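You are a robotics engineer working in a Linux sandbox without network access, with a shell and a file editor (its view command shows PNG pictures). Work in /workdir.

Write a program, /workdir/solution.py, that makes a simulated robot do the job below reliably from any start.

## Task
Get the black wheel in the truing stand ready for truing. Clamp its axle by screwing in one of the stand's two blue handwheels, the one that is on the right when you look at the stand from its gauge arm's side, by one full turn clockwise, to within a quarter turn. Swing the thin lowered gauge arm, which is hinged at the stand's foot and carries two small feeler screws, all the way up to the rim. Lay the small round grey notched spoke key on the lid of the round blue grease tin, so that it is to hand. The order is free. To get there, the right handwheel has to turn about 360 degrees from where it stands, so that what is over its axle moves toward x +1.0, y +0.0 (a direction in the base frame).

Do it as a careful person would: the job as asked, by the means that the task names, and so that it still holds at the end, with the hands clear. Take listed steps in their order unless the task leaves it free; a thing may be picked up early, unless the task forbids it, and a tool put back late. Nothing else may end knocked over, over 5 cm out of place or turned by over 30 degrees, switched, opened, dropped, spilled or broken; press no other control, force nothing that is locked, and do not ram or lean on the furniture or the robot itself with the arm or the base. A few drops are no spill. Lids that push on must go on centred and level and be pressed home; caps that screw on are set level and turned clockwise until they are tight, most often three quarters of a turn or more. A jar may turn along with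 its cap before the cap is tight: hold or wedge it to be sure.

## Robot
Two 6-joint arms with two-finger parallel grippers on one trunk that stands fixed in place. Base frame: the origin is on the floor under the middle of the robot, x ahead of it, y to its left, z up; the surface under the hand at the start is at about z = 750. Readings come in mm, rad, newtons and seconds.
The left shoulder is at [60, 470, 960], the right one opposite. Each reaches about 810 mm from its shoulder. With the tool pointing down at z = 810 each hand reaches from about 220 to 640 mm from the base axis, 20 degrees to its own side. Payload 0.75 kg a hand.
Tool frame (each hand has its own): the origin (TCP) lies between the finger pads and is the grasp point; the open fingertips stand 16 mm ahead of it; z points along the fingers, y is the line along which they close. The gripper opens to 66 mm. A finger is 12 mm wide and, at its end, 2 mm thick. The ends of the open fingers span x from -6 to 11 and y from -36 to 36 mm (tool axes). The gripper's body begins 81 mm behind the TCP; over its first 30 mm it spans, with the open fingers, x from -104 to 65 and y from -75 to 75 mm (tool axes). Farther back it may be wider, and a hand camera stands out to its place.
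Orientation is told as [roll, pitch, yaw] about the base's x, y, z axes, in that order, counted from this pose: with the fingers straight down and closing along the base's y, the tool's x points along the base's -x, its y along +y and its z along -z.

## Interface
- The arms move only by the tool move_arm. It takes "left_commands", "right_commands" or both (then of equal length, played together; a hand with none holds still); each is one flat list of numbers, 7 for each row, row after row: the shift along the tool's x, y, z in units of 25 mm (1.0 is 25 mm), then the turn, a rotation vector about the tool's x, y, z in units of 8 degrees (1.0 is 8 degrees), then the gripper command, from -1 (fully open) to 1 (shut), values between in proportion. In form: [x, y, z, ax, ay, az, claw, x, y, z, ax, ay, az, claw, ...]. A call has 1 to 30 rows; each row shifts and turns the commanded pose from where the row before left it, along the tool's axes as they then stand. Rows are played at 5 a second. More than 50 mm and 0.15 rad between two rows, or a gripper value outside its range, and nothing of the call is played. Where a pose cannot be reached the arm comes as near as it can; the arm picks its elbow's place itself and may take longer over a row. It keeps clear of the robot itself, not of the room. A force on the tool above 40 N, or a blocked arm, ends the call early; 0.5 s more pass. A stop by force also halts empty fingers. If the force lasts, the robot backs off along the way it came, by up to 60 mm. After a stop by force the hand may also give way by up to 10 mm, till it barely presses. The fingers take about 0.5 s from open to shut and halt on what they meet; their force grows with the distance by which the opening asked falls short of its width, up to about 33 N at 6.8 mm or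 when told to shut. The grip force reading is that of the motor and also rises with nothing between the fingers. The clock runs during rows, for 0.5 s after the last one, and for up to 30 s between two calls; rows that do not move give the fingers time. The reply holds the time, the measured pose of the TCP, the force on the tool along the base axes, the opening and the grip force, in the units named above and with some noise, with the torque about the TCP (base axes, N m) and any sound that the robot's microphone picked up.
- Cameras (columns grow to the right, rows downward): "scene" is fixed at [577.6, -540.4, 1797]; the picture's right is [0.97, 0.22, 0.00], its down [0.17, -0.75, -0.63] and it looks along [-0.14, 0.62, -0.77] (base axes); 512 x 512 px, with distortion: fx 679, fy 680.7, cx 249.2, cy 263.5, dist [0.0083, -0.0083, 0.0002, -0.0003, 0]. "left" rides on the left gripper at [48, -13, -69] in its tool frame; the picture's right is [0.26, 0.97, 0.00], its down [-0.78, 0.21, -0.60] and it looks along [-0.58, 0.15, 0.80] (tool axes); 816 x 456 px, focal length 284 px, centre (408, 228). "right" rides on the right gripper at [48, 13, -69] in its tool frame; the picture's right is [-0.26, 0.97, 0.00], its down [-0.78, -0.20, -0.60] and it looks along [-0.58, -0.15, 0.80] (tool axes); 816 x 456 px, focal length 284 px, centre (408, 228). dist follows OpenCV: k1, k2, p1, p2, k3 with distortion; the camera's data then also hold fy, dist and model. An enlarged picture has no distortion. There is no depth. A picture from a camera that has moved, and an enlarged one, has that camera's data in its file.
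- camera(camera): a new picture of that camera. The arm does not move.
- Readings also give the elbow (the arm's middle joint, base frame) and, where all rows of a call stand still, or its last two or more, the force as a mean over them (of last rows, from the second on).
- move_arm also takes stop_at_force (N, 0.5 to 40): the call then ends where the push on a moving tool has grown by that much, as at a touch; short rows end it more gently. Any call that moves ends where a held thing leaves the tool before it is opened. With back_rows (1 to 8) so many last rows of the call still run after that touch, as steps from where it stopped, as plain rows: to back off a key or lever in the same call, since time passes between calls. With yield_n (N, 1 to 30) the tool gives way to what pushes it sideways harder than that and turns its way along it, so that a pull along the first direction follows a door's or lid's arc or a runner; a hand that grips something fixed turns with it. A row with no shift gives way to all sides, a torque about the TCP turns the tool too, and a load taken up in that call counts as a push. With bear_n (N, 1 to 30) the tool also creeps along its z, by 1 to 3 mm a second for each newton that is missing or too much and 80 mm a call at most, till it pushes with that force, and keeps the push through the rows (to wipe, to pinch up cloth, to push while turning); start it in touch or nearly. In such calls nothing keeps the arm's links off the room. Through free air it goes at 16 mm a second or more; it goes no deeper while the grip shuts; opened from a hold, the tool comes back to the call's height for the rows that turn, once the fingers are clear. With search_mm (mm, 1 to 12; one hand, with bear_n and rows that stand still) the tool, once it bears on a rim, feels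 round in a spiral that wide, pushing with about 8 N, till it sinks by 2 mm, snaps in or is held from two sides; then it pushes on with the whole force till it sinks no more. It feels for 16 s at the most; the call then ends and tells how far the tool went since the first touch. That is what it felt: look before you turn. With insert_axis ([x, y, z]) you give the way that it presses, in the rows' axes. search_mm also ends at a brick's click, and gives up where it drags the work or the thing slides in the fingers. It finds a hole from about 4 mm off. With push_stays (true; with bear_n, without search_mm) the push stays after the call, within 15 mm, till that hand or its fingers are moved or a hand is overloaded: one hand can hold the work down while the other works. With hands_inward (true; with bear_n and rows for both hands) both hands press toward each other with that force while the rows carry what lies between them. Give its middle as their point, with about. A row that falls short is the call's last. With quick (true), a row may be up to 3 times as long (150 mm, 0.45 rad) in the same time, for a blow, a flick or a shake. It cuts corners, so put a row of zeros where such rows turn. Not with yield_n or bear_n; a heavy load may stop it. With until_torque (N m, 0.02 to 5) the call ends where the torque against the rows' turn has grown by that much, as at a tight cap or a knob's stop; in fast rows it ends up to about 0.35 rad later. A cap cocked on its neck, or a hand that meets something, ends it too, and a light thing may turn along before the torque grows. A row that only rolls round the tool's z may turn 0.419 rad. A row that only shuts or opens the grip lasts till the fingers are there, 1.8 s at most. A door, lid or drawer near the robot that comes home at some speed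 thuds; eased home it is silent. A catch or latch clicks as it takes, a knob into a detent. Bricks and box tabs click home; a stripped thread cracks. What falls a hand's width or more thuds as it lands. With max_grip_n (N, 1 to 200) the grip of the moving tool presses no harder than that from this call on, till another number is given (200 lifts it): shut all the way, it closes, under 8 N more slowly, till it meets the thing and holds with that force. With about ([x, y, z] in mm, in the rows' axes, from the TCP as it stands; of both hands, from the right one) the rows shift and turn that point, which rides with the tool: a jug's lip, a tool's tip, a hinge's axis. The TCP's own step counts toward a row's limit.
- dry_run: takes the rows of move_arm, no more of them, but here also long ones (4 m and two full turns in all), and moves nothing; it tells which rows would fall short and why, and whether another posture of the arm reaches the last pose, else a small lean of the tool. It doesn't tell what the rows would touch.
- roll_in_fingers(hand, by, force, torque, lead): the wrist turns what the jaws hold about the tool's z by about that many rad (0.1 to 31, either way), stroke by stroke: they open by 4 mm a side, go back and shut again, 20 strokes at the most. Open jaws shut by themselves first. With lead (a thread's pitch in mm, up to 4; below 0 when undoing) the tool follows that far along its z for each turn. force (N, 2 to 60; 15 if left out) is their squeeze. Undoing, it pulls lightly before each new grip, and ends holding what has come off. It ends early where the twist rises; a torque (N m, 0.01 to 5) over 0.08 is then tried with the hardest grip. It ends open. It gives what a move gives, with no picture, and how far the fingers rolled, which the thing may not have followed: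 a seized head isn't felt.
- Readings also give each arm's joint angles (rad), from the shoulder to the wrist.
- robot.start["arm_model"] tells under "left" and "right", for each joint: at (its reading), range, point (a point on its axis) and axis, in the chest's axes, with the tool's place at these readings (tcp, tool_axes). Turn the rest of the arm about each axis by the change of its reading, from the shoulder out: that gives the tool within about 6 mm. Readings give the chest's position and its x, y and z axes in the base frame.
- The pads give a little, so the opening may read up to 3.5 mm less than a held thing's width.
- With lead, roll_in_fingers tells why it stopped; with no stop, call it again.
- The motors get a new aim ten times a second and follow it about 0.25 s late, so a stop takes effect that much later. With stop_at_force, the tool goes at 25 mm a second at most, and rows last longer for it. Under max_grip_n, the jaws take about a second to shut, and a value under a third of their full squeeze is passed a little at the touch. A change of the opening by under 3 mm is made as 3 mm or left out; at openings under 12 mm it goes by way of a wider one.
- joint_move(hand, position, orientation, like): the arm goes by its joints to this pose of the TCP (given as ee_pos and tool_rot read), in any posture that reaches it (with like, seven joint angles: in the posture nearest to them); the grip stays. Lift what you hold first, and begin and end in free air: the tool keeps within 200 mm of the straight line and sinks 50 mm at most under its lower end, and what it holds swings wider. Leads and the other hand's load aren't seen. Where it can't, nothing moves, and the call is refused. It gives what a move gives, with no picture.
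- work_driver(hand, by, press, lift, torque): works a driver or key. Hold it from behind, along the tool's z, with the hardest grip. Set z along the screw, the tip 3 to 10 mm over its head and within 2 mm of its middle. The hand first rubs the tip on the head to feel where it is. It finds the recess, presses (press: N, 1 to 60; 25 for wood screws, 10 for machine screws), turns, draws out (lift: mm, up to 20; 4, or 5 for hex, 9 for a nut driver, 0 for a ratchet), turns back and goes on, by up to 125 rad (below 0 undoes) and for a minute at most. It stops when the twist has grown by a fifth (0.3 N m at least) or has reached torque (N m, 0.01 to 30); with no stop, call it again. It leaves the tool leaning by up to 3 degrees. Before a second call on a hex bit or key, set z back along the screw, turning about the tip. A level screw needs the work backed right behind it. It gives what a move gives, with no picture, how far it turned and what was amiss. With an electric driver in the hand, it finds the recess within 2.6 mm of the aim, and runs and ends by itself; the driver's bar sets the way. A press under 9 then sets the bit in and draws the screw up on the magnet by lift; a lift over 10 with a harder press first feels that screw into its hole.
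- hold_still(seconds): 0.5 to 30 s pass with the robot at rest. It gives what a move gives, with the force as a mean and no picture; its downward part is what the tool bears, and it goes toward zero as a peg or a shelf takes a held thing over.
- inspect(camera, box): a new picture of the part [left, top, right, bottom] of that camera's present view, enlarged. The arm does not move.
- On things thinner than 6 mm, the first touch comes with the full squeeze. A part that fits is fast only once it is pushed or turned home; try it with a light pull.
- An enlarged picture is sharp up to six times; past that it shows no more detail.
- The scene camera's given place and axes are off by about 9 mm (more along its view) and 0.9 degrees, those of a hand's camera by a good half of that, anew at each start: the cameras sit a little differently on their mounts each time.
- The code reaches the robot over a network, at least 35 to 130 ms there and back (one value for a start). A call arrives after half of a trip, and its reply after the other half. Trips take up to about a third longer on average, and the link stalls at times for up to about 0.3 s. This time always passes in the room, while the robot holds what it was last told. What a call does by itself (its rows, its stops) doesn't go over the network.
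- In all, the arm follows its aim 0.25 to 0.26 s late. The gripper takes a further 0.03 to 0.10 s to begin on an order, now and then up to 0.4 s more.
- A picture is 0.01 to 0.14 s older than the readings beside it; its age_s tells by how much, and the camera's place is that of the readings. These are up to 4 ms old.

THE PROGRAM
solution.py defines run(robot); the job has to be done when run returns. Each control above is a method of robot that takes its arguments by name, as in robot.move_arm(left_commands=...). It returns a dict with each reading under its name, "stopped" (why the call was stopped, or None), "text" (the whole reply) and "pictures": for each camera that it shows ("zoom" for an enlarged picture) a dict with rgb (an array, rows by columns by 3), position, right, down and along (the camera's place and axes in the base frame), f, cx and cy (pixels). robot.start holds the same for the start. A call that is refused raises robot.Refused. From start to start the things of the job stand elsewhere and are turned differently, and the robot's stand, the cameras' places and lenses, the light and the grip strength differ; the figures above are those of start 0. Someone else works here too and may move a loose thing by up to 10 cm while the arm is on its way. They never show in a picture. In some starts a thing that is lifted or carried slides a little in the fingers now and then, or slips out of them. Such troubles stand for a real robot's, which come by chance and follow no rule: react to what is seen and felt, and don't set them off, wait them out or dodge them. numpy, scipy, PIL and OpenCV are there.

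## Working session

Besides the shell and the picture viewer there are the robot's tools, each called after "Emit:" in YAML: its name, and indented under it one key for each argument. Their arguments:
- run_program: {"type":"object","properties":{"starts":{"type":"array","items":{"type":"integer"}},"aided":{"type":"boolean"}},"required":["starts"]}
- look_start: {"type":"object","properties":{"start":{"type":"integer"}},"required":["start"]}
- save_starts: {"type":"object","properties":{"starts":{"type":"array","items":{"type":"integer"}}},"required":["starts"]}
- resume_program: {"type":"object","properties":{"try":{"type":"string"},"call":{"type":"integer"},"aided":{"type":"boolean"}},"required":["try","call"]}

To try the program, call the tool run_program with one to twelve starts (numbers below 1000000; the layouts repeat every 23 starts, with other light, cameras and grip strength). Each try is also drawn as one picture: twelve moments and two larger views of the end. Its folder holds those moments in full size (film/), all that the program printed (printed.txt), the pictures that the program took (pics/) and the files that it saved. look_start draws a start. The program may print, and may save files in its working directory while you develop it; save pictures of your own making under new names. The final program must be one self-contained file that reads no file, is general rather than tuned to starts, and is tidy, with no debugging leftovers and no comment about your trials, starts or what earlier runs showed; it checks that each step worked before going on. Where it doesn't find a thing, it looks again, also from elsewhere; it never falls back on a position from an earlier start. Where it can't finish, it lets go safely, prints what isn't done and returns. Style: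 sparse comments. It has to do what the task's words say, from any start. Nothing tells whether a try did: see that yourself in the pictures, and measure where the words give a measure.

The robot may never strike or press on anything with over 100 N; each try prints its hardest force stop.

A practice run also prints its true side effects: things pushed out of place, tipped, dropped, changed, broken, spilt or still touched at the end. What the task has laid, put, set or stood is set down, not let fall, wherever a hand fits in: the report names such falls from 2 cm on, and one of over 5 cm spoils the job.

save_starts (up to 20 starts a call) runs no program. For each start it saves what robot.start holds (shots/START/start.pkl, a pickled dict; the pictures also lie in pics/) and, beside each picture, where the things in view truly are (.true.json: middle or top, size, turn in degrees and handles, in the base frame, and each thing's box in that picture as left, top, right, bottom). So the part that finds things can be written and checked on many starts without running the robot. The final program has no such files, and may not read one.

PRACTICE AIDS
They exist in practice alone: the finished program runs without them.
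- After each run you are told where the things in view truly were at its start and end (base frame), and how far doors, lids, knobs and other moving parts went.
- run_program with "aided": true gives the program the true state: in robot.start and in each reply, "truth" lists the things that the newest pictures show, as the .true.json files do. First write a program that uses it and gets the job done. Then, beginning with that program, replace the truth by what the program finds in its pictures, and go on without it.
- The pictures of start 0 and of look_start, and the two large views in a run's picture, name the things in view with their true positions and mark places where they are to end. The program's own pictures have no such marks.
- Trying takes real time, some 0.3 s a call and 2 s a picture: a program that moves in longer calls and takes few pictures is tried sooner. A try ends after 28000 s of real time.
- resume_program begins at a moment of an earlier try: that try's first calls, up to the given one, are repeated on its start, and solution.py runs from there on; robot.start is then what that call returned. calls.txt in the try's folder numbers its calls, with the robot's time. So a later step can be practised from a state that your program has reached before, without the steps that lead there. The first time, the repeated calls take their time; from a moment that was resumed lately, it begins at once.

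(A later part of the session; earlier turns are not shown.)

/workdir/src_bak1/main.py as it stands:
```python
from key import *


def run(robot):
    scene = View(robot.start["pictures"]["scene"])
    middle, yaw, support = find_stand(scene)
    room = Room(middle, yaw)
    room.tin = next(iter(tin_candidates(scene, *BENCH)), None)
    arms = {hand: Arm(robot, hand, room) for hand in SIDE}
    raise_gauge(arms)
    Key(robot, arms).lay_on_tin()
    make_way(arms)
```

```bash
cd /workdir && cat src/arm.py src/main.py
```

```text
from room import *
from detect import *

OPEN = 66.0
STIFFNESS = 1000 * np.array([200, 250, 220, 80, 80, 40])


class Trouble(Exception):
    pass


class NoWay(Trouble):
    pass


def trail(hand, q, side):
    """How far each joint is off its command, by sag and friction, while it moves to this side."""
    band = np.array([0.003, 0.0035 + 4e-5 * norm((links(hand, q)[2] - shoulder(hand))[:2]), 0.009, 0.002, 0.003, 0.002])
    return np.array([0, band[1] + 0.002, 0.006, 0, 0, 0]) - side * band


def best_agreement(hand, q, p, R):
    """The posture that agrees best with the noisy readings of both joints and tool."""
    p0, R0 = tool_pose(hand, q)
    weight = np.repeat([0.008, 1.0], 3)
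    J = weight[:, None] * jacobian(hand, q)
    return q + np.linalg.solve(J.T @ J + np.eye(6), J.T @ (weight * np.r_[p - p0, rotvec(R @ R0.T)]))


def in_steps(hand, a, b, length, angle):
    """Postures after a, up to b, between which the tool moves and turns by no more than given."""
    p, R = tool_pose(hand, np.linspace(a, b, 9))
    turns = norm(rotvec(R[1:] @ R[:-1].transpose(0, 2, 1)))
    steps = max(8 * norm(np.diff(p, axis=0)).max() / length, 8 * turns.max() / angle, np.abs(b - a).max() / 0.2)
    return list(np.linspace(a, b, int(steps) + 2)[1:])


class Arm:
    """One arm. Poses are given with their true axes; tilt holds how these differ from the read ones."""

    def __init__(self, robot, hand, room):
        self.robot, self.hand, self.room = robot, hand, room
        self.take(robot.start)
        self.home = self.aim = self.q
        self.aim_known = False
        self.opening = OPEN
        self.tilt = np.eye(3)
        self.mount, self.calibrated = np.zeros(6), False
        self.lens = self.tool_view(robot.start["pictures"][hand])

    def take(self, reply):
        def value(name):
            return np.array(reply[f"{self.hand}_{name}"], float)

        self.p, self.width, self.force = value("ee_pos"), float(value("width")), value("wrist_force")
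        self.read_axes = Rotation.from_euler("xyz", value("tool_rot")).as_matrix() @ DOWN
        self.q = best_agreement(self.hand, np.delete(value("joint angles"), 2), self.p, self.read_axes)
        self.room.arms[self.hand] = self.q
        self.stopped = reply["stopped"] or ("out of reach" if "out of reach" in reply["text"] else None)
        if self.stopped:
            self.aim, self.aim_known = self.q - trail(self.hand, self.q, 0), False
        dev_reply(self, reply)  # DEV

    @property
    def R(self):
        return self.tilt @ self.read_axes

    def commands(self, path):
        """The commands under which the soft joints follow a path."""
        lag, anchor = self.q - self.aim, self.q
        side = np.where(lag > trail(self.hand, self.q, 0), -1, 1)
        extra = lag - trail(self.hand, self.q, side)
        out = []
        for q in path:
            moving = np.abs(q - anchor) > 0.002
            now = np.where(moving, np.sign(q - anchor), side)
            kept = (now == side) * side * np.minimum(side * extra, 0.003) * np.exp(-np.abs(q - anchor) / 0.1)
            side, extra, anchor = now, np.where(moving, kept, extra), np.where(moving, q, anchor)
            out.append(q - trail(self.hand, q, side) - extra)
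        self.dev_side = side  # DEV
        return out

    def rows(self, commands, **options):
        steps = [q for a, b in zip([self.aim] + commands, commands) for q in in_steps(self.hand, a, b, 46, 0.14)]
        for first in range(0, len(steps), 30):
            p, R = tool_pose(self.hand, [self.aim] + steps[first:first + 30])
            shifts = np.einsum("nji,nj->ni", R[:-1], np.diff(p, axis=0)) / 25
            turns = rotvec(R[:-1].transpose(0, 2, 1) @ R[1:]) / np.radians(8)
            rows = np.column_stack([shifts, turns, np.full(len(shifts), 1 - 2 * self.opening / OPEN)])
            self.aim = steps[first:first + 30][-1]
            self.take(self.robot.move_arm(**{f"{self.hand}_commands": rows.ravel().round(6).tolist()}, **options))
            if self.stopped:
                return

    def joint_move(self, q, halvings=3):
        p, R = tool_pose(self.hand, q)
        try:
            reply = self.robot.joint_move(hand=self.hand, position=p.tolist(), like=np.insert(q, 2, 0).tolist(),
                                          orientation=Rotation.from_matrix(R @ DOWN).as_euler("xyz").tolist())
        except self.robot.Refused:
            dev_note("refused", self.q, q)  # DEV
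            if not halvings:
                raise
            self.joint_move((self.aim + q) / 2, halvings - 1)
            return self.joint_move(q, halvings - 1)
        self.aim, self.aim_known = q, True
        self.take(reply)

    def check(self):
        if self.stopped:
            raise Trouble(f"the {self.hand} arm was stopped: {self.stopped}")

    def travel(self, goal, step=30.0):
        """Goes a clear way to a posture: by rows, but by its joints where the wrist is nearly straight."""
        route = self.room.route(self.hand, self.q, goal, self.width)
        if route is None:
            raise NoWay(f"no clear way for the {self.hand} arm")
        if np.abs(goal - self.q).max() > 1.2:
            self.tilt = np.eye(3)
        dev_note("route", len(route), self.room.clearance(self.hand, [self.q] + route, self.width))  # DEV
        path = self.commands([q for a, b in zip([self.q] + route, route) for q in in_steps(self.hand, a, b, step, 0.12)])
        bend = np.abs([q[4] for q in [self.q] + path])
        by_joints = np.minimum(bend[1:], bend[:-1]) < 0.22
        by_joints[0] |= not self.aim_known
        for straight, part in groupby(zip(by_joints, path), key=lambda item: item[0]):
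            part = [q for _, q in part]
            if straight:
                for q in part[::-5][::-1]:
                    self.joint_move(q)
                    self.check()
            else:
                self.rows(part)
                self.check()
        dev_note("  arrived", (self.q - goal) * 1000, self.p - tool_pose(self.hand, goal)[0])  # DEV

    def posture(self, p, R, like):
        options = postures(self.hand, p, self.tilt.T @ R)
        if not options:
            raise Trouble(f"a pose is out of the {self.hand} arm's reach")
        return min(options, key=lambda q: norm(q - like))

    def trace(self, poses, pushes=None, **options):
        """Goes through poses that lie close together, a row each, pushing with the given forces."""
        path = [self.q]
        for pose in poses:
            path.append(self.posture(*pose, path[-1]))
            if np.abs(path[-1] - path[-2]).max() > 1.0:
                raise Trouble(f"the {self.hand} wrist cannot follow")
        commands = self.commands(path[1:])
        if pushes is not None:
            commands = [q + push @ jacobian(self.hand, q)[:3] / STIFFNESS for q, push in zip(commands, pushes)]
        self.rows(commands, **options)
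        dev_note("      off", self.p - poses[-1][0], np.degrees(rotvec(self.R @ poses[-1][1].T)))  # DEV

    def relax(self):
        self.rows([self.q - trail(self.hand, self.q, 0)])

    def line(self, p, R=None, step=18.0, **options):
        twist = np.zeros(3) if R is None else rotvec(R @ self.R.T)
        n = int(max(norm(p - self.p) / step, norm(twist) / 0.09)) + 1
        self.trace([(self.p + (p - self.p) * s, rot(twist * s) @ self.R) for s in np.arange(1, n + 1) / n], **options)

    def line_to(self, p, R=None, within=3.0, step=18.0, tries=3):
        """A straight move, repeated till the readings agree with it."""
        R = self.R if R is None else R
        for _ in range(tries):
            if norm(p - self.p) < within and norm(rotvec(R @ self.R.T)) < 0.03:
                break
            self.line(p, R, step)
            self.check()

    def make_up(self, p, way, most=16.0):
        """Adds to the command what the tool still lacks of p along a way, as under a light load."""
        for _ in range(4):
            lack = min((p - self.p) @ way, most)
            if lack < 1.0 or self.stopped:
                return
            most -= lack
            self.rows([self.aim + self.posture(self.p + lack * way, self.R, self.q) - self.q])

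    def grip(self, opening, **options):
        self.opening = opening
        self.rows([self.aim] * 2, **options)
        return self.width

    def withdraw(self):
        """Backs the hand out of a tight place, along its fingers."""
        if self.room.clearance(self.hand, self.q, self.width)[0] < 30:
            self.line(self.p - 60 * self.R[:, 2])

    def tool_view(self, picture):
        """The hand's picture with its camera in tool axes, corrected for its mount."""
        view = View(picture)
        view.p, view.R = self.read_axes.T @ (view.p - self.p), self.read_axes.T @ view.R
        if not self.calibrated and self.width > 60:
            fingers = Rigid(finger_shape(self.width), view.p)
            x, support = search_rigid(view, fingers, [6, 6, 8, 0.005, 0.005, 0.005], count=8000, keep=3, spread=5)
            dev_note("mount", x[:3], support)  # DEV
            self.mount, self.calibrated = x, support > 0.8
        view.p, view.R = view.p - self.mount[:3], rot(self.mount[3:]).T @ view.R
        covered = np.zeros((view.h, view.w), np.uint8)
        for side in (1, -1):
            a, t1, t2, b = view.project(finger_corners(self.width, side))
            a, b = t1 + 3000 * unit(a - t1), t2 + 3000 * unit(b - t2)
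            cv2.fillPoly(covered, [np.array([a, t1, t2, b, a + b - t1]).astype(np.int32)], 1)
        size = 2 * int(view.f[0] / 70) + 1
        view.free = cv2.dilate(covered, np.ones((size, size))) == 0
        return view

    def look(self, box=None):
        if box is None:
            picture = self.robot.camera(camera=self.hand)["pictures"][self.hand]
        else:
            picture = self.robot.inspect(camera=self.hand, box=box)["pictures"]["zoom"]
        view = self.tool_view(picture)
        view.p, view.R = self.p + self.R @ view.p, self.R @ view.R
        return view

    def accept(self, view, x):
        """Takes a fit about the TCP as a correction of the hand's axes; gives the thing's shift."""
        back = rot(x[3:6]).T
        self.tilt = back @ self.tilt
        view.p, view.R = self.p + back @ (view.p - self.p), back @ view.R
        return x[:3]

    def viewpoints(self, target, eyes, like=None, show=None):
        """Clear postures that aim the camera at a target from one of the (cost, place) eyes, the best first.

        The points to show are kept in sight, and from behind the fingers, as far as can be."""
        like, lens = self.q if like is None else like, self.lens
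        options = []
        for (cost, eye), nod in product(eyes, [0.0] if show is None else [0.0, -0.35]):
            for R in axes(target - eye, np.cross(target - eye, [0.1, 1, 0.2])) @ turn(EZ, np.arange(24) * np.pi / 12):
                R = R @ turn(EX, nod) @ lens.R.T
                p = eye - R @ lens.p
                shown = 0 if show is None else lens.sees(lens.project((show - p) @ R)).mean()
                options += [(cost - 120 * shown, q) for q in postures(self.hand, p, R, 0.5) if abs(q[4]) > 0.35]
        if not options:
            return []
        cost, q = (np.array(a) for a in zip(*options))
        gap = self.room.clearance(self.hand, q)
        score = np.minimum(gap, 70) - cost - 30 * norm((q - like) * JOINT_WEIGHTS)
        chosen = []
        for i in np.argsort(-score):
            if len(chosen) < 3 and gap[i] > 42 and all(norm((q[i] - c) * JOINT_WEIGHTS) > 0.25 for c in chosen):
                chosen.append(q[i])
        return chosen

    def observe(self, viewpoints, measure):
        """What measure first makes out from one of the viewpoints, or None."""
        for q in viewpoints:
            try:
                self.travel(q)
            except NoWay:
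                continue
            found = measure(self)
            if found is not None:
                return found
        return None


def make_way(arms, working=None):
    """Takes every arm but the working one back to its place of rest."""
    for arm in arms.values():
        if arm is not working and np.abs(arm.q - arm.home).max() > 0.1:
            arm.travel(arm.home)
from key import *


class Job:
    def __init__(self, robot):
        self.robot, self.room = robot, Room()
        self.arms = {hand: Arm(robot, hand, self.room) for hand in SIDE}
        self.handwheel, self.key = Handwheel(self.arms), Key(robot, self.arms)

    def attempt(self, step, tries=1, between=None):
        """Tries a step till it works; gives None, or the last trouble."""
        trouble = None
        for _ in range(tries):
            try:
                if trouble and between:
                    between()
                return step()
            except (Trouble, self.robot.Refused) as error:
                trouble = str(error)
                dev_note("TROUBLE", trouble)  # DEV
                print("trouble:", trouble)  # DEV
        return trouble

    def survey(self):
        survey(self.robot, self.arms)

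    def back_off(self):
        """Frees both hands from the work; the key stays in the hand that holds it."""
        for arm in self.arms.values():
            if arm is not self.key.holder and arm.opening == 0 and arm.width > 4:
                arm.grip(min(arm.width + 24, OPEN))
            self.attempt(arm.withdraw)
            if arm is not self.key.holder:
                arm.opening = OPEN

    def rest(self):
        self.back_off()
        make_way(self.arms)

    def start_afresh(self):
        self.rest()
        self.survey()

    def raise_gauge(self):
        raise_gauge(self.arms)

    def do(self):
        """Does the job and gives the troubles of the parts that are not done."""
        trouble = self.attempt(self.survey, 3)
        if trouble:
            return {"the whole job": trouble}
        undone = {"clamping the axle": self.attempt(self.handwheel.screw_in, 4, self.start_afresh)}
        self.attempt(self.back_off)
        self.attempt(self.key.find_tin, 2, self.rest)
        self.attempt(self.raise_gauge, 3, self.start_afresh)
        self.attempt(self.back_off)
        undone["laying the spoke key on the tin"] = self.attempt(self.key.lay_on_tin, 7, self.back_off)
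        if self.key.holder:
            self.attempt(self.key.put_back, 2, self.back_off)
        self.attempt(self.back_off)
        undone["raising the gauge arm"] = self.attempt(self.raise_gauge, 2, self.start_afresh)
        undone["taking the hands clear"] = self.attempt(self.rest, 3)
        return {part: trouble for part, trouble in undone.items() if trouble}


def run(robot):
    undone = Job(robot).do()
    for part, trouble in undone.items():
        print(f"Not done: {part} ({trouble}).")
    if not undone:
        print("Done: the axle is clamped, the gauge arm is up and the spoke key lies on the tin.")
```

```bash
cd /workdir && cat src/stand.py
```

```text
from arm import *

PINCH_POINT, PINCH_OPENING = np.array([2.0, 0, 2]), 42.0
LOBE_ANGLE = 2 * np.pi / LOBES
SHUT_EDGES = np.array([[[8.2, 2, 16], [8.2, -2, 16], [-2.1, 2, 16], [-2.1, -2, 16]],
                       [[17, 25, -34], [17, -25, -34], [-19.6, 25, -34], [-19.6, -25, -34]]])


class StandModel(Rigid):
    """The stand where it is thought to be; x[6] lifts its gauge arm further."""

    def __init__(self, room, lift, pivot):
        self.axes, self.middle, self.lift = room.axes, room.middle, lift
        super().__init__(stand_shape(lift).placed(room.axes, room.middle), pivot)

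    def __call__(self, x, part=stand_shape):
        return part(self.lift + x[6]).placed(self.axes, self.middle).placed(*self.motion(x))

    def flex(self, points):
        local = (points - self.middle) @ self.axes
        on_gauge = np.abs(np.abs(local[:, 1:2]) - 60) < 42
        return ((on_gauge * np.cross(EY, local - HINGE)) @ self.axes.T)[None]


def scene_view(robot):
    return View(robot.camera(camera="scene")["pictures"]["scene"])


def survey(robot, arms):
    """Finds the stand with the scene camera or, failing that, with a hand turned toward the bench."""
    room = arms["right"].room
    for arm in (None, *arms.values()):
        if arm is None:
            view = scene_view(robot)
        else:
            arm.line(arm.p, heading(np.arctan2(-arm.p[1], 300), 1.1))
            view = arm.look()
        middle, yaw, support = find_stand(view, room.lift)
        dev_note("survey", middle, np.degrees(yaw), support)  # DEV
        if support > 0.45:
            return room.set_stand(middle, yaw)
    raise Trouble("the truing stand can't be found")


def locate_stand(arm, lifts=None, unsure=0.015):
    """Looks at the stand and corrects its place and the hand's axes. Gives the view, or None.

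    With lifts to start from, the gauge arm has to be made out too, and its lift is noted."""
    room, view, fits = arm.room, arm.look(), []
    for lift, (shift, angle) in product(lifts or [room.lift], ((5, 0.025), (13, 0.05))):
        body = StandModel(room, lift, arm.p)
        x, support = search_rigid(view, body, [shift] * 3 + [angle] * 3 + [unsure])
        own, seen = edge_support(view, body(x, gauge_shape))
        fits.append((min(support, own * (seen > 0.3)) if lifts else support, x, body))
        if max(fit[0] for fit in fits) > (0.65 if len(fits) == 1 else 0.5):
            break
    support, x, body = max(fits, key=lambda fit: fit[0])
    dev_view("stand", view, body(x), middle=room.middle, yaw=room.yaw, lift=room.lift, tcp=arm.p, tilt=arm.tilt, R=arm.R, x=x, truth=dict(_T))  # DEV
    dev_note("stand fit", x[:3], np.degrees(x[3:6]), support, edge_support(view, body(x))[1], len(fits), "gauge", 30.2 - np.degrees(body.lift + x[6]), *edge_support(view, body(x, gauge_shape)))  # DEV
    if support < 0.4:
        return None
    room.middle = room.middle + arm.accept(view, x)
    if lifts:
        room.lift = body.lift + x[6]
    dev_note("  middle", room.middle, "tilt", np.degrees(rotvec(arm.tilt)))  # DEV
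    return view


def pinch_pose(room, grasp, turned=0.0, back=0.0):
    """The fingers astride the handwheel's rim; angles run from the gauge arm's side up over the top."""
    first, skew, flip = grasp
    spin = turn(EY, first + turned)
    R = room.axes @ spin @ turn(EZ, skew) @ axes(EX, flip * EY)
    return room.place(RIGHT_WHEEL - WHEEL_RADIUS * spin[:, 0]) - R @ (PINCH_POINT + back * EZ), R


def plan_stroke(room):
    """The grasp for the longest clear stroke, that stroke's angle, and the posture in front of the grasp."""
    for angle in np.radians([62, 53, 46, 38, 30]):
        stations = [(0, 65), (0, 30)] + [(s * angle, 0) for s in np.linspace(0, 1, 6)] + [(angle, 25), (angle, 50)]
        plans = []
        for grasp in product(np.radians(np.arange(-45, 91, 5)), np.radians([0, 6]), (1, -1)):
            for run in posture_runs("right", [pinch_pose(room, grasp, *station) for station in stations]):
                gap = room.clearance("right", run, PINCH_OPENING, touching=("handwheel", "posts")).min()
                ease = 15 * min(np.abs(run[:, 4]).min(), 0.7) + 25 * min(run[:, 2].min(), 1.0)
                if gap > 30:
                    plans.append((min(gap, 42) + ease - 100 * grasp[1] - 2 * norm(run[0, 3:]), grasp, angle, run[0]))
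        if plans:
            return max(plans, key=lambda plan: plan[0])[1:]
    raise Trouble("the handwheel is out of reach")


def handwheel_viewpoints(arm, like):
    hub = arm.room.place(RIGHT_WHEEL)
    eyes = [(-0.6 * skew, hub - 200 * arm.room.axes @ turn(EY, np.radians(angle)) @ turn(EZ, np.radians(skew)) @ EX)
            for angle in range(-80, 121, 20) for skew in (42, 52, 62)]
    return arm.viewpoints(hub, eyes, like)


def handwheel_phase(arm):
    """The angle of the handwheel's lobes, or None where they can't be made out."""
    room, view, fits = arm.room, locate_stand(arm), []
    if view is None:
        return None
    for phase in np.arange(12) * LOBE_ANGLE / 12:
        body = Rigid(handwheel_shape(phase).placed(room.axes, room.middle), room.place(RIGHT_WHEEL))
        x, support = fit_edges(view, body, np.zeros(6), [3, 3, 3, 0.04, 0.04, 0.04], (4, 3, 2, 1.5, 1, 1))
        fits.append((support, phase - x[3:] @ room.axes[:, 1]))
        if support == max(fits)[0]: dev_shape = body(x)  # DEV
    support, phase = max(fits)
    dev_view("phase", view, dev_shape)  # DEV
    dev_note("phase", np.degrees(phase), np.array([100 * f[0] for f in fits]).round())  # DEV
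    return phase if support > max(0.4, 1.3 * min(fits)[0]) else None


class Handwheel:
    """Keeps count of the turn: the arm's readings give it roughly, the lobes exactly."""

    def __init__(self, arms):
        self.arms, self.arm, self.room = arms, arms["right"], arms["right"].room
        self.turned, self.stroked, self.unseen, self.phase = 0.0, 0.0, 0.0, None
        self.push, self.stray = 2.5, np.zeros(3)

    @property
    def gain(self):
        """How far the handwheel has been turning for each radian of the strokes."""
        return np.clip((self.turned + 0.5) / (self.stroked + 0.5), 0.5, 1.3)

    def measure(self, like):
        phase = self.arm.observe(handwheel_viewpoints(self.arm, like), handwheel_phase)
        if phase is None:
            raise Trouble("the handwheel can't be made out")
        if self.phase is not None:
            expected = self.gain * self.unseen
            error = (self.phase - phase - expected + LOBE_ANGLE / 2) % LOBE_ANGLE - LOBE_ANGLE / 2
            self.turned += expected + error
            self.stroked += self.unseen
            dev_note("turned", np.degrees(self.turned), "true", _T.get("right handwheel", -360) + 360, "moved", np.degrees(self.unseen), "error", np.degrees(error))  # DEV
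        self.phase, self.unseen = phase, 0.0

    def roll(self, grasp, angle):
        """Takes the pinched rim round by about the angle, and learns from where the hand ends how to follow it."""
        arm, room = self.arm, self.room
        first, off = arm.R, arm.p - pinch_pose(room, grasp)[0]

        def pose(turned):
            p, R = pinch_pose(room, grasp, turned)
            return p + off + turned * self.stray, R

        def onward(turned):
            return room.axes @ turn(EY, grasp[0] + turned) @ EZ

        turns = np.linspace(0, angle, int(angle / 0.1) + 2)[1:]
        arm.trace([pose(turned) for turned in turns], self.push * onward(turns))
        rolled = rotvec(arm.R @ first.T) @ room.axes[:, 1]
        miss = arm.p - pose(rolled)[0]
        ahead = miss @ onward(rolled)
        self.unseen += rolled + 0.8 * ahead / WHEEL_RADIUS
        self.stray = np.clip(self.stray + 0.8 * (miss - ahead * onward(rolled)) / max(rolled, 0.6), -25, 25)
        self.push = np.clip(self.push - 0.17 * ahead, 0, 6)
        dev_note("stray", self.stray @ room.axes, "push", self.push, "rolled", np.degrees(rolled), "ahead", ahead)  # DEV
        arm.relax()

    def stroke(self, grasp, angle):
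        arm = self.arm
        arm.opening = PINCH_OPENING
        arm.line_to(*pinch_pose(self.room, grasp, 0, 25))
        arm.line_to(*pinch_pose(self.room, grasp), within=3.5, tries=2)
        if 7 < arm.grip(0) < 18:
            self.roll(grasp, angle)
        arm.grip(PINCH_OPENING)
        arm.line(arm.p - 50 * arm.R[:, 2])
        arm.opening = OPEN

    def screw_in(self):
        arm, room = self.arm, self.room
        make_way(self.arms, arm)
        grasp, angle, ready = plan_stroke(room)
        dev_note("stroke plan", np.degrees(grasp[:2]), grasp[2], np.degrees(angle), ready)  # DEV
        self.measure(ready)
        for _ in range(14):
            left = 2 * np.pi - self.turned
            if left < np.radians(15):
                return
            # The lobes look alike, so the strokes stay short till the gain is known.
            wanted = min(angle, left / self.gain, 0.4 + 0.9 * max(self.turned, 0))
            arm.travel(arm.posture(*pinch_pose(room, grasp, 0, 65), ready))
            if locate_stand(arm) is None:
                raise Trouble("the handwheel is not where it was")
            self.stroke(grasp, wanted)
            self.measure(ready)
        raise Trouble(f"the handwheel turned by only {np.degrees(self.turned):.0f} degrees")


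def push_axes(room, way, lift):
    """The hand's axes in the stand's; a way gives the hand, and its azimuth, dip and roll at either end of the swing."""
    hand, low, high = way
    azimuth, dip, roll = low + (high - low) * lift / SWING
    return room.axes.T @ heading(room.yaw + SIDE[hand] * azimuth, dip) @ turn(EZ, SIDE[hand] * roll)


def rod_line(rod, lift):
    """The point where a rod of the gauge arm is pushed, and the way up across it."""
    a, b = swung(RODS[rod][1:3], lift)
    return a + 0.88 * (b - a), unit(np.cross(EY, b - a))


def finger_height(R, up, beyond):
    """How far the shut fingers rise over their axis in a rod's plane, their tips so far beyond it."""
    tip, root = (SHUT_EDGES + (beyond / abs(R[1, 2]) - 16) * EZ) @ R.T
    cut = tip + (root - tip) * (tip[:, 1] / (tip[:, 1] - root[:, 1]))[:, None]
    return (cut @ up).max()


def push_pose(room, way, lift, under=0.0, back=0.0):
    """The shut fingers across one of the gauge arm's rods, so far beneath it."""
    R, (point, up) = push_axes(room, way, lift), rod_line(way[0], lift)
    point = point - up * (under + 2.2 + finger_height(R, up, 17))
    return room.place(point + R[:, 2] * (17 / abs(R[1, 2]) - 16 - back)), room.axes @ R


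def rate_push(room, way, stations):
    """The worth, the way and the first posture for each clear run through these stations."""
    hand, lift, rated = way[0], room.lift, []
    rise = np.mean([finger_height(push_axes(room, way, at), rod_line(hand, at)[1], 25) for at, _, _ in stations])
    for run in posture_runs(hand, [push_pose(room, way, *station) for station in stations], 0.8):
        gaps = []
        for (room.lift, _, _), q in zip(stations, run):
            gaps.append(room.clearance(hand, q, 0.0, touching=("rods", "feelers", "wheel"))[0])
        room.lift = lift
        if min(gaps) > 10:
            ease = 15 * min(np.abs(run[:, 4]).min(), 0.7) + 25 * min(run[:, 2].min(), 1.0) - norm(run[0, 3:])
            ease -= 30 * max(run[:, 2].max() - 2.6, 0) + 6 * norm(way[2] - way[1])
            rated.append((min(*gaps, 32) + ease - rise, way, run[0]))
    return rated


def plan_push(room):
    """The way to push the gauge arm up, and the posture in front of it."""
    ends = [(0, 18, 75), (0, 18, 35), (0, 18, 0)], [(SWING, -5, 0), (SWING, 20, 35), (SWING, 20, 70)]
    grid = np.radians(list(product(range(60, 121, 10), (8, 16, 24, 32), (15, 30, 45))))
    plans = []
    for hand in SIDE:
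        rated = [sorted((plan for a in grid for plan in rate_push(room, (hand, a, a), end)), key=lambda plan: -plan[0])
                 for end in ends]
        for low, high in product(rated[0][:8], rated[1][:8]):
            plans += rate_push(room, (hand, low[1][1], high[1][2]), ends[0] + [(SWING / 2, 0, 0)] + ends[1])
    if not plans:
        raise Trouble("the gauge arm is out of reach")
    return max(plans, key=lambda plan: plan[0])[1:]


def measure_gauge(arm, like):
    room, target = arm.room, np.array([-165.0, 0, -150])
    eyes = [(0.5 * abs(abs(azimuth) - 70) + 0.3 * dip,
             room.place(target - 300 * heading(np.radians(azimuth), np.radians(dip))[:, 2]))
            for azimuth in (-85, -70, -55, -40, 40, 55, 70, 85) for dip in (5, 20, 35, 50)]
    show = room.place((rim_shape() + gauge_shape(room.lift)).centre[::3])
    lifts = [room.lift, *np.radians([0, 30, 10, 20])]
    if arm.observe(arm.viewpoints(room.place(target), eyes, like, show), lambda arm: locate_stand(arm, lifts, 0.04)) is None:
        raise Trouble("the gauge arm can't be made out")


def push_gauge(arm, way, ready, goal, touch):
    """Pushes the gauge arm up to a lift and gives where the TCP then was; touch is where it last was so."""
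    room, start = arm.room, min(arm.room.lift, goal)
    off = np.zeros(3) if touch is None else touch - push_pose(room, way, room.lift)[0]

    def pose(*station):
        p, R = push_pose(room, way, *station)
        return p + off, R

    arm.travel(arm.posture(*pose(start, 18, 78), ready))
    if touch is None and locate_stand(arm) is None:
        raise Trouble("the gauge arm is not where it was")
    arm.grip(0)
    arm.line_to(*pose(start, 18, 40), within=4)
    arm.line_to(*pose(start, 18), within=4)
    lifts = np.linspace(start, goal, int((goal - start) / 0.05) + 2)
    arm.trace([pose(start, 12), pose(start, 6)] + [pose(lift) for lift in lifts])
    arm.make_up(pose(goal)[0], unit(pose(goal)[0] - pose(goal - 0.02)[0]))
    touch, room.lift = arm.p, goal
    arm.line(*pose(goal, 16), step=6)
    arm.line(*pose(goal, 18, 70))
    arm.check()
    arm.opening = OPEN
    return touch


def raise_gauge(arms):
    """Brings the feelers up to the rim in steps, as the gauge arm can swing past it."""
    room, touch = arms["right"].room, None
    way, ready = plan_push(room)
    dev_note("push plan", way[0], np.degrees(way[1]), np.degrees(way[2]), ready)  # DEV
    arm = arms[way[0]]
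    make_way(arms, arm)
    for _ in range(7):
        expected = room.lift
        measure_gauge(arm, ready)
        if room.lift > SWING + np.radians(0.2):
            return
        if abs(room.lift - expected) > 0.12:
            touch = None
        touch = push_gauge(arm, way, ready, SWING + np.radians(-5.5 if touch is None else 1.3), touch)
    raise Trouble("the gauge arm is not all the way up")
```

```bash
cd /workdir && cat src/key.py
```

```text
from stand import *

BENCH = np.array([170.0, -560]), np.array([720.0, 560])
KEY_OPENING, KEY_WIDTHS = 52.0, (28.0, 39.0)


def sight_tin(view, near, reach):
    """The foot of the tin if it is seen within about reach of a point, else None."""
    fits = [fit_tin(view, foot) for foot in [near] + tin_candidates(view, near[:2] - reach, near[:2] + reach)]
    foot, support = max(fits, key=lambda fit: fit[1] * (abs(fit[0][2] - TABLE) < 35))
    dev_tin(view, near, fits, foot, support)  # DEV
    in_sight = edge_support(view, tin_shape(foot))[1]
    return foot if min(support, in_sight) > 0.5 and abs(foot[2] - TABLE) < 35 else None


def sight_key(view, near, reach):
    """The foot of the key if it is seen within reach of a point and on its level, else None."""
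    found = key_candidates(view, near[2], near[:2] - reach, near[:2] + reach) if reach else []
    fits = [fit_key(view, foot) for foot in [near] + [foot for foot, _ in found]]
    foot, support = max(fits, key=lambda fit: fit[1] * (abs(fit[0][2] - near[2]) < 30))
    dev_key(view, near, fits, foot, support)  # DEV
    return foot if support > 0.5 and abs(foot[2] - near[2]) < 30 else None


def lid(tin):
    return tin + TIN_HEIGHT * EZ


def downward_viewpoints(arm, target, distance=230.0):
    eyes = []
    for dip, azimuth in [(90, 0), *product((75, 60, 45), range(0, 360, 45))]:
        line = target - np.outer(np.linspace(0.15, 1, 12), distance * heading(np.radians(azimuth), np.radians(dip))[:, 2])
        parts = arm.room.distances(line, arm.hand)
        if min(parts[name].min() for name in ("wheel", "tin") if name in parts) > 15:
            eyes.append((0.5 * (90 - dip), line[-1]))
    around = ring(target, EZ, 90, 8).centre
    return arm.viewpoints(target, eyes, show=np.vstack([around, (around + 2 * target) / 3]))


def key_pose(foot, way, back=0.0):
    """The fingertips on either side of the key, down on what it lies on."""
    R = heading(*way)
    p = foot - R @ [3 + 8 * np.cos(way[1]), 0, 16]
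    p[2] = foot[2] - (finger_corners(0, 1)[1:3] @ R[2]).min()
    return p - back * R[:, 2], R


def key_approaches(arm, foot, dip):
    """The clear ways down to the key's place at this dip: worth, way, and the posture above it."""
    room, found = arm.room, []
    touching = ("table", "tin") if foot[2] > TABLE + 40 else ("table",)
    for azimuth in np.radians(range(0, 360, 15)):
        way = azimuth, dip
        for run in posture_runs(arm.hand, [key_pose(foot, way, back) for back in (0, 30, 70, 115)], 0.7):
            gap = room.clearance(arm.hand, run, KEY_OPENING, touching).min()
            if gap > 2:
                ease = 10 * min(np.abs(run[:, 4]).min(), 0.7) + 15 * min(run[:, 2].min(), 1.0) - norm(run[0, 3:])
                found.append((min(gap, 35) + 8 * min(gap, 11) + ease - 12 * abs(np.cos(dip)), way, run[2]))
    return found


def plan_carry(arms, key, target):
    """The arm, its way down to the key and the posture above it, such that it can also reach the target."""
    plans = []
    for arm, dip in product(arms.values(), np.radians([52, 60, 70, 80, 90, 102, 114, 124])):
        picks = key_approaches(arm, key, dip)
        for (worth, way, ready), (end_worth, _, end) in product(picks, key_approaches(arm, target, dip) if picks else []):
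            plans.append((worth + 0.5 * end_worth - 10 * norm((end - ready) * JOINT_WEIGHTS), arm, way, ready))
    return max(plans, key=lambda plan: plan[0])[1:] if plans else None


class Key:
    """Finds the spoke key, takes it and lays it on the tin."""

    def __init__(self, robot, arms):
        self.robot, self.arms, self.room = robot, arms, arms["right"].room
        self.foot = self.origin = self.hand = self.way = None
        self.laid, self.searches = False, 0

    @property
    def holder(self):
        arm = self.arms.get(self.hand)
        return arm if arm and arm.opening == 0 and KEY_WIDTHS[0] < arm.width < KEY_WIDTHS[1] else None

    def look_over(self, target, measure):
        """What measure makes out from above the target; each search takes another viewpoint."""
        middle = target if self.room.tin is None else (target + self.room.tin) / 2
        nearest = sorted(self.arms.values(), key=lambda arm: norm(middle - shoulder(arm.hand)))
        for arm in [self.holder] if self.holder else nearest:
            viewpoints = downward_viewpoints(arm, target)
            if viewpoints:
                make_way(self.arms, arm)
                return arm.observe([viewpoints[self.searches % len(viewpoints)]], measure)
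        return None

    def bench_spots(self):
        spots = [self.room.place(np.array([u, v, 0])) for v in (130, -50, 320, -230) for u in (-260, -420)]
        return [np.array([x, y, TABLE]) for x, y, _ in spots if x > BENCH[0][0]]

    def find_tin(self):
        spots = tin_candidates(scene_view(self.robot), *BENCH)
        spots = spots if self.room.tin is None else [self.room.tin] + spots
        self.room.tin = next(iter(spots), None)
        for spot in spots + self.bench_spots():
            tin = self.look_over(lid(spot) + 20 * EZ, lambda arm: sight_tin(arm.look(), spot, 100))
            if tin is not None:
                self.room.tin = tin
                return
        self.searches += 1
        raise Trouble("the grease tin can't be found")

    def sight(self, view, spot):
        """The key on the bench near a spot, or on the lid."""
        tin, spot = sight_tin(view, self.room.tin, 60), np.r_[spot[:2], TABLE]
        if tin is None:
            return sight_key(view, spot, 170)
        self.room.tin, foot = tin, sight_key(view, lid(tin), 50)
        return sight_key(view, spot, 170) if foot is None else foot

    def find(self):
        if self.room.tin is None:
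            self.find_tin()
        make_way(self.arms)
        guesses = [foot for foot, score in key_candidates(scene_view(self.robot), TABLE, *BENCH, 2) if score > 0.1]
        dev_note("scene key", guesses)  # DEV
        for spot in guesses + [lid(self.room.tin)] + self.bench_spots():
            self.foot = self.look_over(spot, lambda arm: self.sight(arm.look(), spot))
            if self.foot is not None:
                return
        self.searches += 1
        raise Trouble("the spoke key can't be found")

    def close_in(self, arm):
        """Brings the open fingers down to just over the key. Gives where it last saw the key, or None."""
        for back in (70, 25, 25, 25, 25):
            arm.line_to(*key_pose(self.origin, self.way, back))
            foot = sight_key(arm.look(), self.origin, 110)
            if foot is None or norm(foot - self.origin) > 30:
                return foot
            moved, self.origin, arm.opening = norm(foot - self.origin), foot, KEY_OPENING
            if back == 25 and moved < 8:
                return foot
        return None

    def approach(self, target):
        """Goes to the key, following it if it has been moved. Gives the arm."""
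        for _ in range(4):
            plan, self.origin, self.foot = plan_carry(self.arms, self.foot, target), self.foot, None
            if plan is None:
                raise Trouble("the spoke key is out of reach")
            arm, self.way, ready = plan
            dev_note("carry plan", arm.hand, np.degrees(self.way), ready)  # DEV
            make_way(self.arms, arm)
            arm.travel(ready)
            foot = self.close_in(arm)
            if foot is None:
                break
            if norm(foot - self.origin) < 8:
                return arm
            arm.withdraw()
            self.foot, arm.opening = foot, OPEN
        raise Trouble("the spoke key is not where it was")

    def pick(self, target):
        arm, self.laid = self.approach(target), False
        arm.line_to(*key_pose(self.origin + 8 * EZ, self.way), within=2, tries=2)
        arm.line(*key_pose(self.origin - 2 * EZ, self.way), step=5)
        arm.check()
        arm.relax()
        self.hand = arm.hand
        arm.grip(0)
        if self.holder is None:
            raise Trouble("the spoke key is not in the fingers")
        arm.line(*key_pose(self.origin, self.way, 25), step=8)
        self.held().line(*key_pose(self.origin, self.way, 115))
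        arm.check()

    def held(self):
        if self.holder is None:
            raise Trouble("the spoke key slipped out of the fingers")
        return self.holder

    def carry_over(self, foot):
        arm = self.held()
        options = key_approaches(arm, foot, self.way[1])
        if not options:
            raise Trouble("the place for the spoke key is out of reach")
        _, self.way, ready = max(options, key=lambda option: option[0] - 20 * norm((option[2] - arm.q) * JOINT_WEIGHTS))
        arm.travel(ready)

    def set_down(self, foot):
        """Lowers the key till the hand is held up, and only then lets go."""
        self.held().line_to(*key_pose(foot + 14 * EZ, self.way))
        for depth in (9, 21):
            arm, (p, R) = self.held(), key_pose(foot - depth * EZ, self.way)
            arm.line(p, R, step=5)
            dev_note("set down", depth, arm.p[2] - p[2])  # DEV
            if arm.p[2] - p[2] > 4.5:
                break
        else:
            arm.line(*key_pose(foot, self.way, 70))
            raise Trouble("there is nothing under the spoke key")
        arm.relax()
        arm.line(arm.p + 1.5 * EZ)
        arm.grip(KEY_OPENING - 6)
        arm.line(*key_pose(foot + 15 * EZ, self.way), step=8)
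        arm.opening = OPEN
        arm.line(*key_pose(foot, self.way, 80))
        return arm

    def put_back(self):
        self.carry_over(self.origin)
        self.set_down(self.origin)

    def carry_to_tin(self):
        for _ in range(4):
            expected = self.room.tin
            self.carry_over(lid(expected))
            tin = sight_tin(self.held().look(), expected, 60)
            if tin is None:
                self.find_tin()
                continue
            self.room.tin = tin
            if norm(tin - expected) < 30:
                return
        raise Trouble("the grease tin is not where it was")

    def is_on_lid(self):
        return self.laid and self.foot is not None and norm(self.foot - lid(self.room.tin)) < 30

    def lay_on_tin(self):
        if self.holder is None:
            if self.foot is None:
                self.find()
            if self.is_on_lid():
                return
            self.pick(lid(self.room.tin))
        self.carry_to_tin()
        arm, self.laid = self.set_down(lid(self.room.tin)), True
        self.foot = self.sight(arm.look(), self.room.tin)
        dev_note("laid", self.room.tin, self.foot)  # DEV
        if not self.is_on_lid():
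            raise Trouble("the spoke key is not on the lid")
```

```bash
cd /workdir && cat dev.py | head -90; cat t24.py; ls runs/ | tail -20; ls runs/027_start0 | head -80; cat sum.sh
```

```text
import sys,json,pickle,glob,os
sys.path.insert(0,'/workdir/src')
import numpy as np, cv2
from PIL import Image
np.set_printoptions(precision=2,suppress=True,linewidth=200)
def loadpic(f):
    p=json.load(open(f.replace('.png','.json')))
    p={k:(np.array(v) if isinstance(v,list) else v) for k,v in p.items()}
    p['rgb']=np.array(Image.open(f).convert('RGB')); return p
def truth(i):
    i=i%23
    T={}
    for c in ['scene','left','right']:
        for t in json.load(open(f'/workdir/shots/{i}/pics/000_{c}.true.json'))['things']: T.setdefault(t['name'],t)
    h=T['right handwheel']; a=np.array(h['axis']); yaw=0. if abs(a[0])<.1 else -np.pi/4
    v=np.array([-np.sin(yaw),np.cos(yaw),0])
    c=np.array(h['centre'])+139.6*v; c[2]=1098.4
    return dict(c=c,yaw=yaw,key=np.array(T['round spoke key']['centre']),tin=np.array(T['blue grease tin']['centre']),keyyaw=T['round spoke key']['yaw'])
def start(i): return pickle.load(open(f'/workdir/shots/{i}/start.pkl','rb'))
def grid(ims,out,cols=3):
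    h=max(i.shape[0] for i in ims);w=max(i.shape[1] for i in ims);rows=(len(ims)+cols-1)//cols
    W=np.zeros((h*rows,w*cols,3),np.uint8)
    for k,i in enumerate(ims):
        if i.ndim==2: i=np.dstack([i]*3)
        W[k//cols*h:k//cols*h+i.shape[0],k%cols*w:k%cols*w+i.shape[1]]=i
    Image.fromarray(W).save(out)
def draw(view,shape,col=(0,255,0),im=None,k=1):
    from vision import image_outline
    if im is None: im=cv2.resize(view.rgb,None,fx=k,fy=k,interpolation=cv2.INTER_CUBIC)
    _,uv,n,w=image_outline(view,shape)
    for p,q in zip(uv,n):
        if np.abs(p).max()>3000: continue
        t=np.array([-q[1],q[0]])*2; p=(p+.5)*k-.5
        cv2.line(im,tuple(((p-t)*16).astype(int)),tuple(((p+t)*16).astype(int)),col,1,cv2.LINE_AA,4)
    return im
def joint_fit(items,g,keys,widths=(5,4,3,2,2,1.5,1.5,1,1),gs=3.):
    """items: dicts view, make(g,x)->shape, x, sigma"""
    from vision import image_outline,edge_strength
    g=dict(g); g0=dict(g); K=len(keys)
    for width in widths:
        N=K+sum(len(i['x']) for i in items); H=np.zeros((N,N)); b=np.zeros(N); o=K
        for it in items:
            v=it['view']; x=it['x']; P,uv,n,w=image_outline(v,it['make'](g,x)); w=w*v.sees(uv)
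            def col(gg,xx,e):
                P2=image_outline(v,it['make'](gg,xx))[1]
                if len(P2)!=len(uv): return np.zeros(len(uv))
                d=((P2-uv)*n).sum(1)/e
                return np.where(np.abs(P2-uv).max(1)<1,d,0)
            J=np.zeros((len(uv),N))
            for k,key in enumerate(keys): J[:,k]=col({**g,key:g[key]+1e-3},x,1e-3)
            for k in range(len(x)):
                e=it['sigma'][k]*1e-4; xx=x.copy(); xx[k]+=e; J[:,o+k]=col(g,xx,e)
            wd=width*it.get('k',1)
            off,st=edge_strength(v,uv,n,int(2.5*wd)+1); be=st*np.exp(-.5*(off/wd)**2); tot=be.sum(1); sh=be@off/(tot+1e-6)
            ww=w*tot/(tot+.6)/(1+wd**2)
            H+=J.T@(J*ww[:,None]); b+=J.T@(ww*sh)
            s=np.array(it['sigma'])**-2.; H[o:o+len(x),o:o+len(x)]+=np.diag(s); b[o:o+len(x)]+=s*(it.setdefault('x0',x.copy())-x); o+=len(x)
        H[:K,:K]+=np.eye(K)/gs**2; b[:K]+=np.array([g0[k]-g[k] for k in keys])/gs**2
        d=np.linalg.solve(H,b); o=K
        for k,key in enumerate(keys): g[key]+=d[k]
        for it in items: it['x']=it['x']+d[o:o+len(it['x'])]; o+=len(it['x'])
    sd=np.sqrt(np.diag(np.linalg.inv(H))[:K])
    print({k:(round(float(g[k]),1),round(float(s),2)) for k,s in zip(keys,sd)})
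    return g
def loadview(f):
    from vision import View
    d,extra=pickle.load(open(f,'rb'))
    rgb=cv2.imdecode(d['rgb'],1)
    v=View(dict(rgb=rgb,position=d['p'],right=d['R'][:,0],down=d['R'][:,1],along=d['R'][:,2],f=d['f'][0],fy=d['f'][1],cx=d['c'][0],cy=d['c'][1],dist=d['k']))
    v.free=np.unpackbits(d['free'])[:v.h*v.w].reshape(v.h,v.w).astype(bool)
    return v,extra
def crop(im,uv,r,size=320,k=1):
    M=np.array([[size/(2*r*k),0,size/2-(uv[0]+.5)*size/(2*r)],[0,size/(2*r*k),size/2-(uv[1]+.5)*size/(2*r)]])
    return cv2.warpAffine(im,M,(size,size),flags=cv2.INTER_CUBIC)
def jlog(d):
    out=[];f=open(d+'/joints.pkl','rb')
    while True:
        try: out.append(pickle.load(f))
        except EOFError: return out
def why(room,hand,q,width,touching=(),top=4):
    from room import arm_balls
    centres, radii = arm_balls(hand, q, width)
    parts = room.distances(centres, hand)
    parts["mounts"][:, :3] = np.inf
    for name in touching: parts[name][:, -10:] = np.inf
    g=sorted((round(float((v-radii).min())),k,int((v-radii).argmin())) for k,v in parts.items())
    return g[:top]
from dev import *
import re
from detect import *
from multiprocessing import Pool
def vec(s): return np.array([float(x) for x in s.replace(',',' ').split()])
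items=[]
for d in sorted(glob.glob('runs/02[0-9]_start*')):
    if not os.path.exists(d+'/dev.txt'): continue
    T={}
    for l in open(d+'/dev.txt'):
        if l.startswith('TRUE round'): T['key']=vec(re.findall(r'\[(.*?)\]',l)[0])
        if l.startswith('TRUE blue'): T['tin']=vec(re.findall(r'\[(.*?)\]',l)[0])-[0,0,36]
        if l.startswith('view') and l.split()[2] in T: items.append(('%s/v%02d_%s.pkl'%(d,int(l.split()[1]),l.split()[2]),l.split()[2],T[l.split()[2]]))
def work(it):
    f,kind,true=it; v,e=loadview(f); near=e['near']; out=[]
    if kind=='key':
        reach=170 if near[2]<790 else 50
        fits=[fit_key(v,p) for p in [near]+[c for c,_ in key_candidates(v,near[2],near[:2]-reach,near[:2]+reach)]]
    else:
        fits=[fit_tin(v,p) for p in [near]+tin_candidates(v,near[:2]-100,near[:2]+100)+[near+d for d in ([90,0,0],[-90,0,0],[0,90,0],[0,-90,0],[150,100,0],[150,-100,0])]]
    return f,kind+('L' if near[2]>790 else ''),np.array([(s*(abs(p[2]-near[2])<(30 if kind=='key' else 35)),norm((p-true)[:2])<25 and abs(p[2]-true[2])<35, norm((p-true)[:2])) for p,s in fits])
if __name__=='__main__':
    R=Pool(2).map(work,items)
    for kind in ('key','keyL','tin'):
        T=sorted(((a[:,0]*a[:,1]).max(),f) for f,l,a in R if l==kind and a[:,1].any())
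        F=sorted(((a[:,0]*(1-a[:,1])).max(),f,a[(a[:,0]*(1-a[:,1])).argmax(),2]) for f,l,a in R if l==kind)
        print(kind,len(T),np.array([t[0] for t in T[:8]]),np.array([t[0] for t in F[-8:]]),np.array([t[2] for t in F[-8:]]).round(),[t[1][5:] for t in T[:3]],[t[1][5:] for t in F[-3:]])
024_start8
025_start10
025_start11
025_start12
025_start13
025_start14
025_start38
025_start41
025_start9
026_start10
026_start13
026_start16
026_start17
026_start19
026_start20
026_start21
026_start22
027_start0
027_start18
027_start5
calls.txt
dev.txt
film
film.png
joints.pkl
pics
printed.txt
solution.py
v01_stand.jpg
v01_stand.pkl
v02_phase.jpg
v02_phase.pkl
v03_tin.jpg
v03_tin.pkl
v04_stand.jpg
v04_stand.pkl
v05_stand.jpg
v05_stand.pkl
v06_stand.jpg
v06_stand.pkl
v07_stand.jpg
v07_stand.pkl
v08_tin.jpg
v08_tin.pkl
v09_key.jpg
v09_key.pkl
v100_tin.jpg
v100_tin.pkl
v101_key.jpg
v101_key.pkl
v102_tin.jpg
v102_tin.pkl
v103_key.jpg
v103_key.pkl
v104_tin.jpg
v104_tin.pkl
v105_key.jpg
v105_key.pkl
v106_tin.jpg
v106_tin.pkl
v107_key.jpg
v107_key.pkl
v108_key.jpg
v108_key.pkl
v109_tin.jpg
v109_tin.pkl
v10_key.jpg
v10_key.pkl
v110_key.jpg
v110_key.pkl
v111_tin.jpg
v111_tin.pkl
v112_key.jpg
v112_key.pkl
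v113_key.jpg
v113_key.pkl
v114_tin.jpg
v114_tin.pkl
v115_key.jpg
v115_key.pkl
v116_tin.jpg
v116_tin.pkl
v117_key.jpg
v117_key.pkl
v118_tin.jpg
v118_tin.pkl
v119_key.jpg
v119_key.pkl
v11_key.jpg
v11_key.pkl
v120_tin.jpg
v120_tin.pkl
v121_key.jpg
v121_key.pkl
v122_tin.jpg
v122_tin.pkl
v123_key.jpg
v123_key.pkl
v124_key.jpg
v124_key.pkl
#!/bin/bash
# one-paragraph summary of each run dir
for d in "$@"; do echo "== $d $(grep -c . $d/calls.txt) calls; $(tail -1 $d/printed.txt | cut -c1-60)"
python3 - $d <<'PY'
import sys,re
L=open(sys.argv[1]+'/dev.txt').read().split('\n')
print(' hw err',[round(float(l.split()[-1])) for l in L if l.startswith('turned')],'end',[l.split()[1:4:2] for l in L if l.startswith('turned')][-1:], [l[12:32] for l in L if l.startswith('stroke plan')])
print(' fits',' '.join(re.search(r'\] (\d\.\d+) ',l.split('] [',1)[1]).group(1)[1:] for l in L if l.startswith('stand fit')))
g=[];on=False
for l in L:
    if l.startswith('push plan'): on=True; g.append(l.split()[2])
    if on and l.startswith('TRUE gauge'): g.append(l.split()[-1])
    if on and l.startswith('stand fit'): g.append('('+l.split('gauge ')[1].split()[0]+')')
print(' gauge',*g)
print(' key',' '.join(l.split()[0][0]+re.search(r'->.*?\] (-?\d\.\d+)',l).group(1) if l.startswith(('  key','  tin')) else l[11:30] for l in L if l.startswith(('  key','  tin','carry plan'))))
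for l in L:
    if l.startswith('TROUBLE') or 'stopped' in l or 'reach' in l or 'refused' in l or 'sound' in l or 'heard' in l: print('  !',l[:200])
PY
done
```

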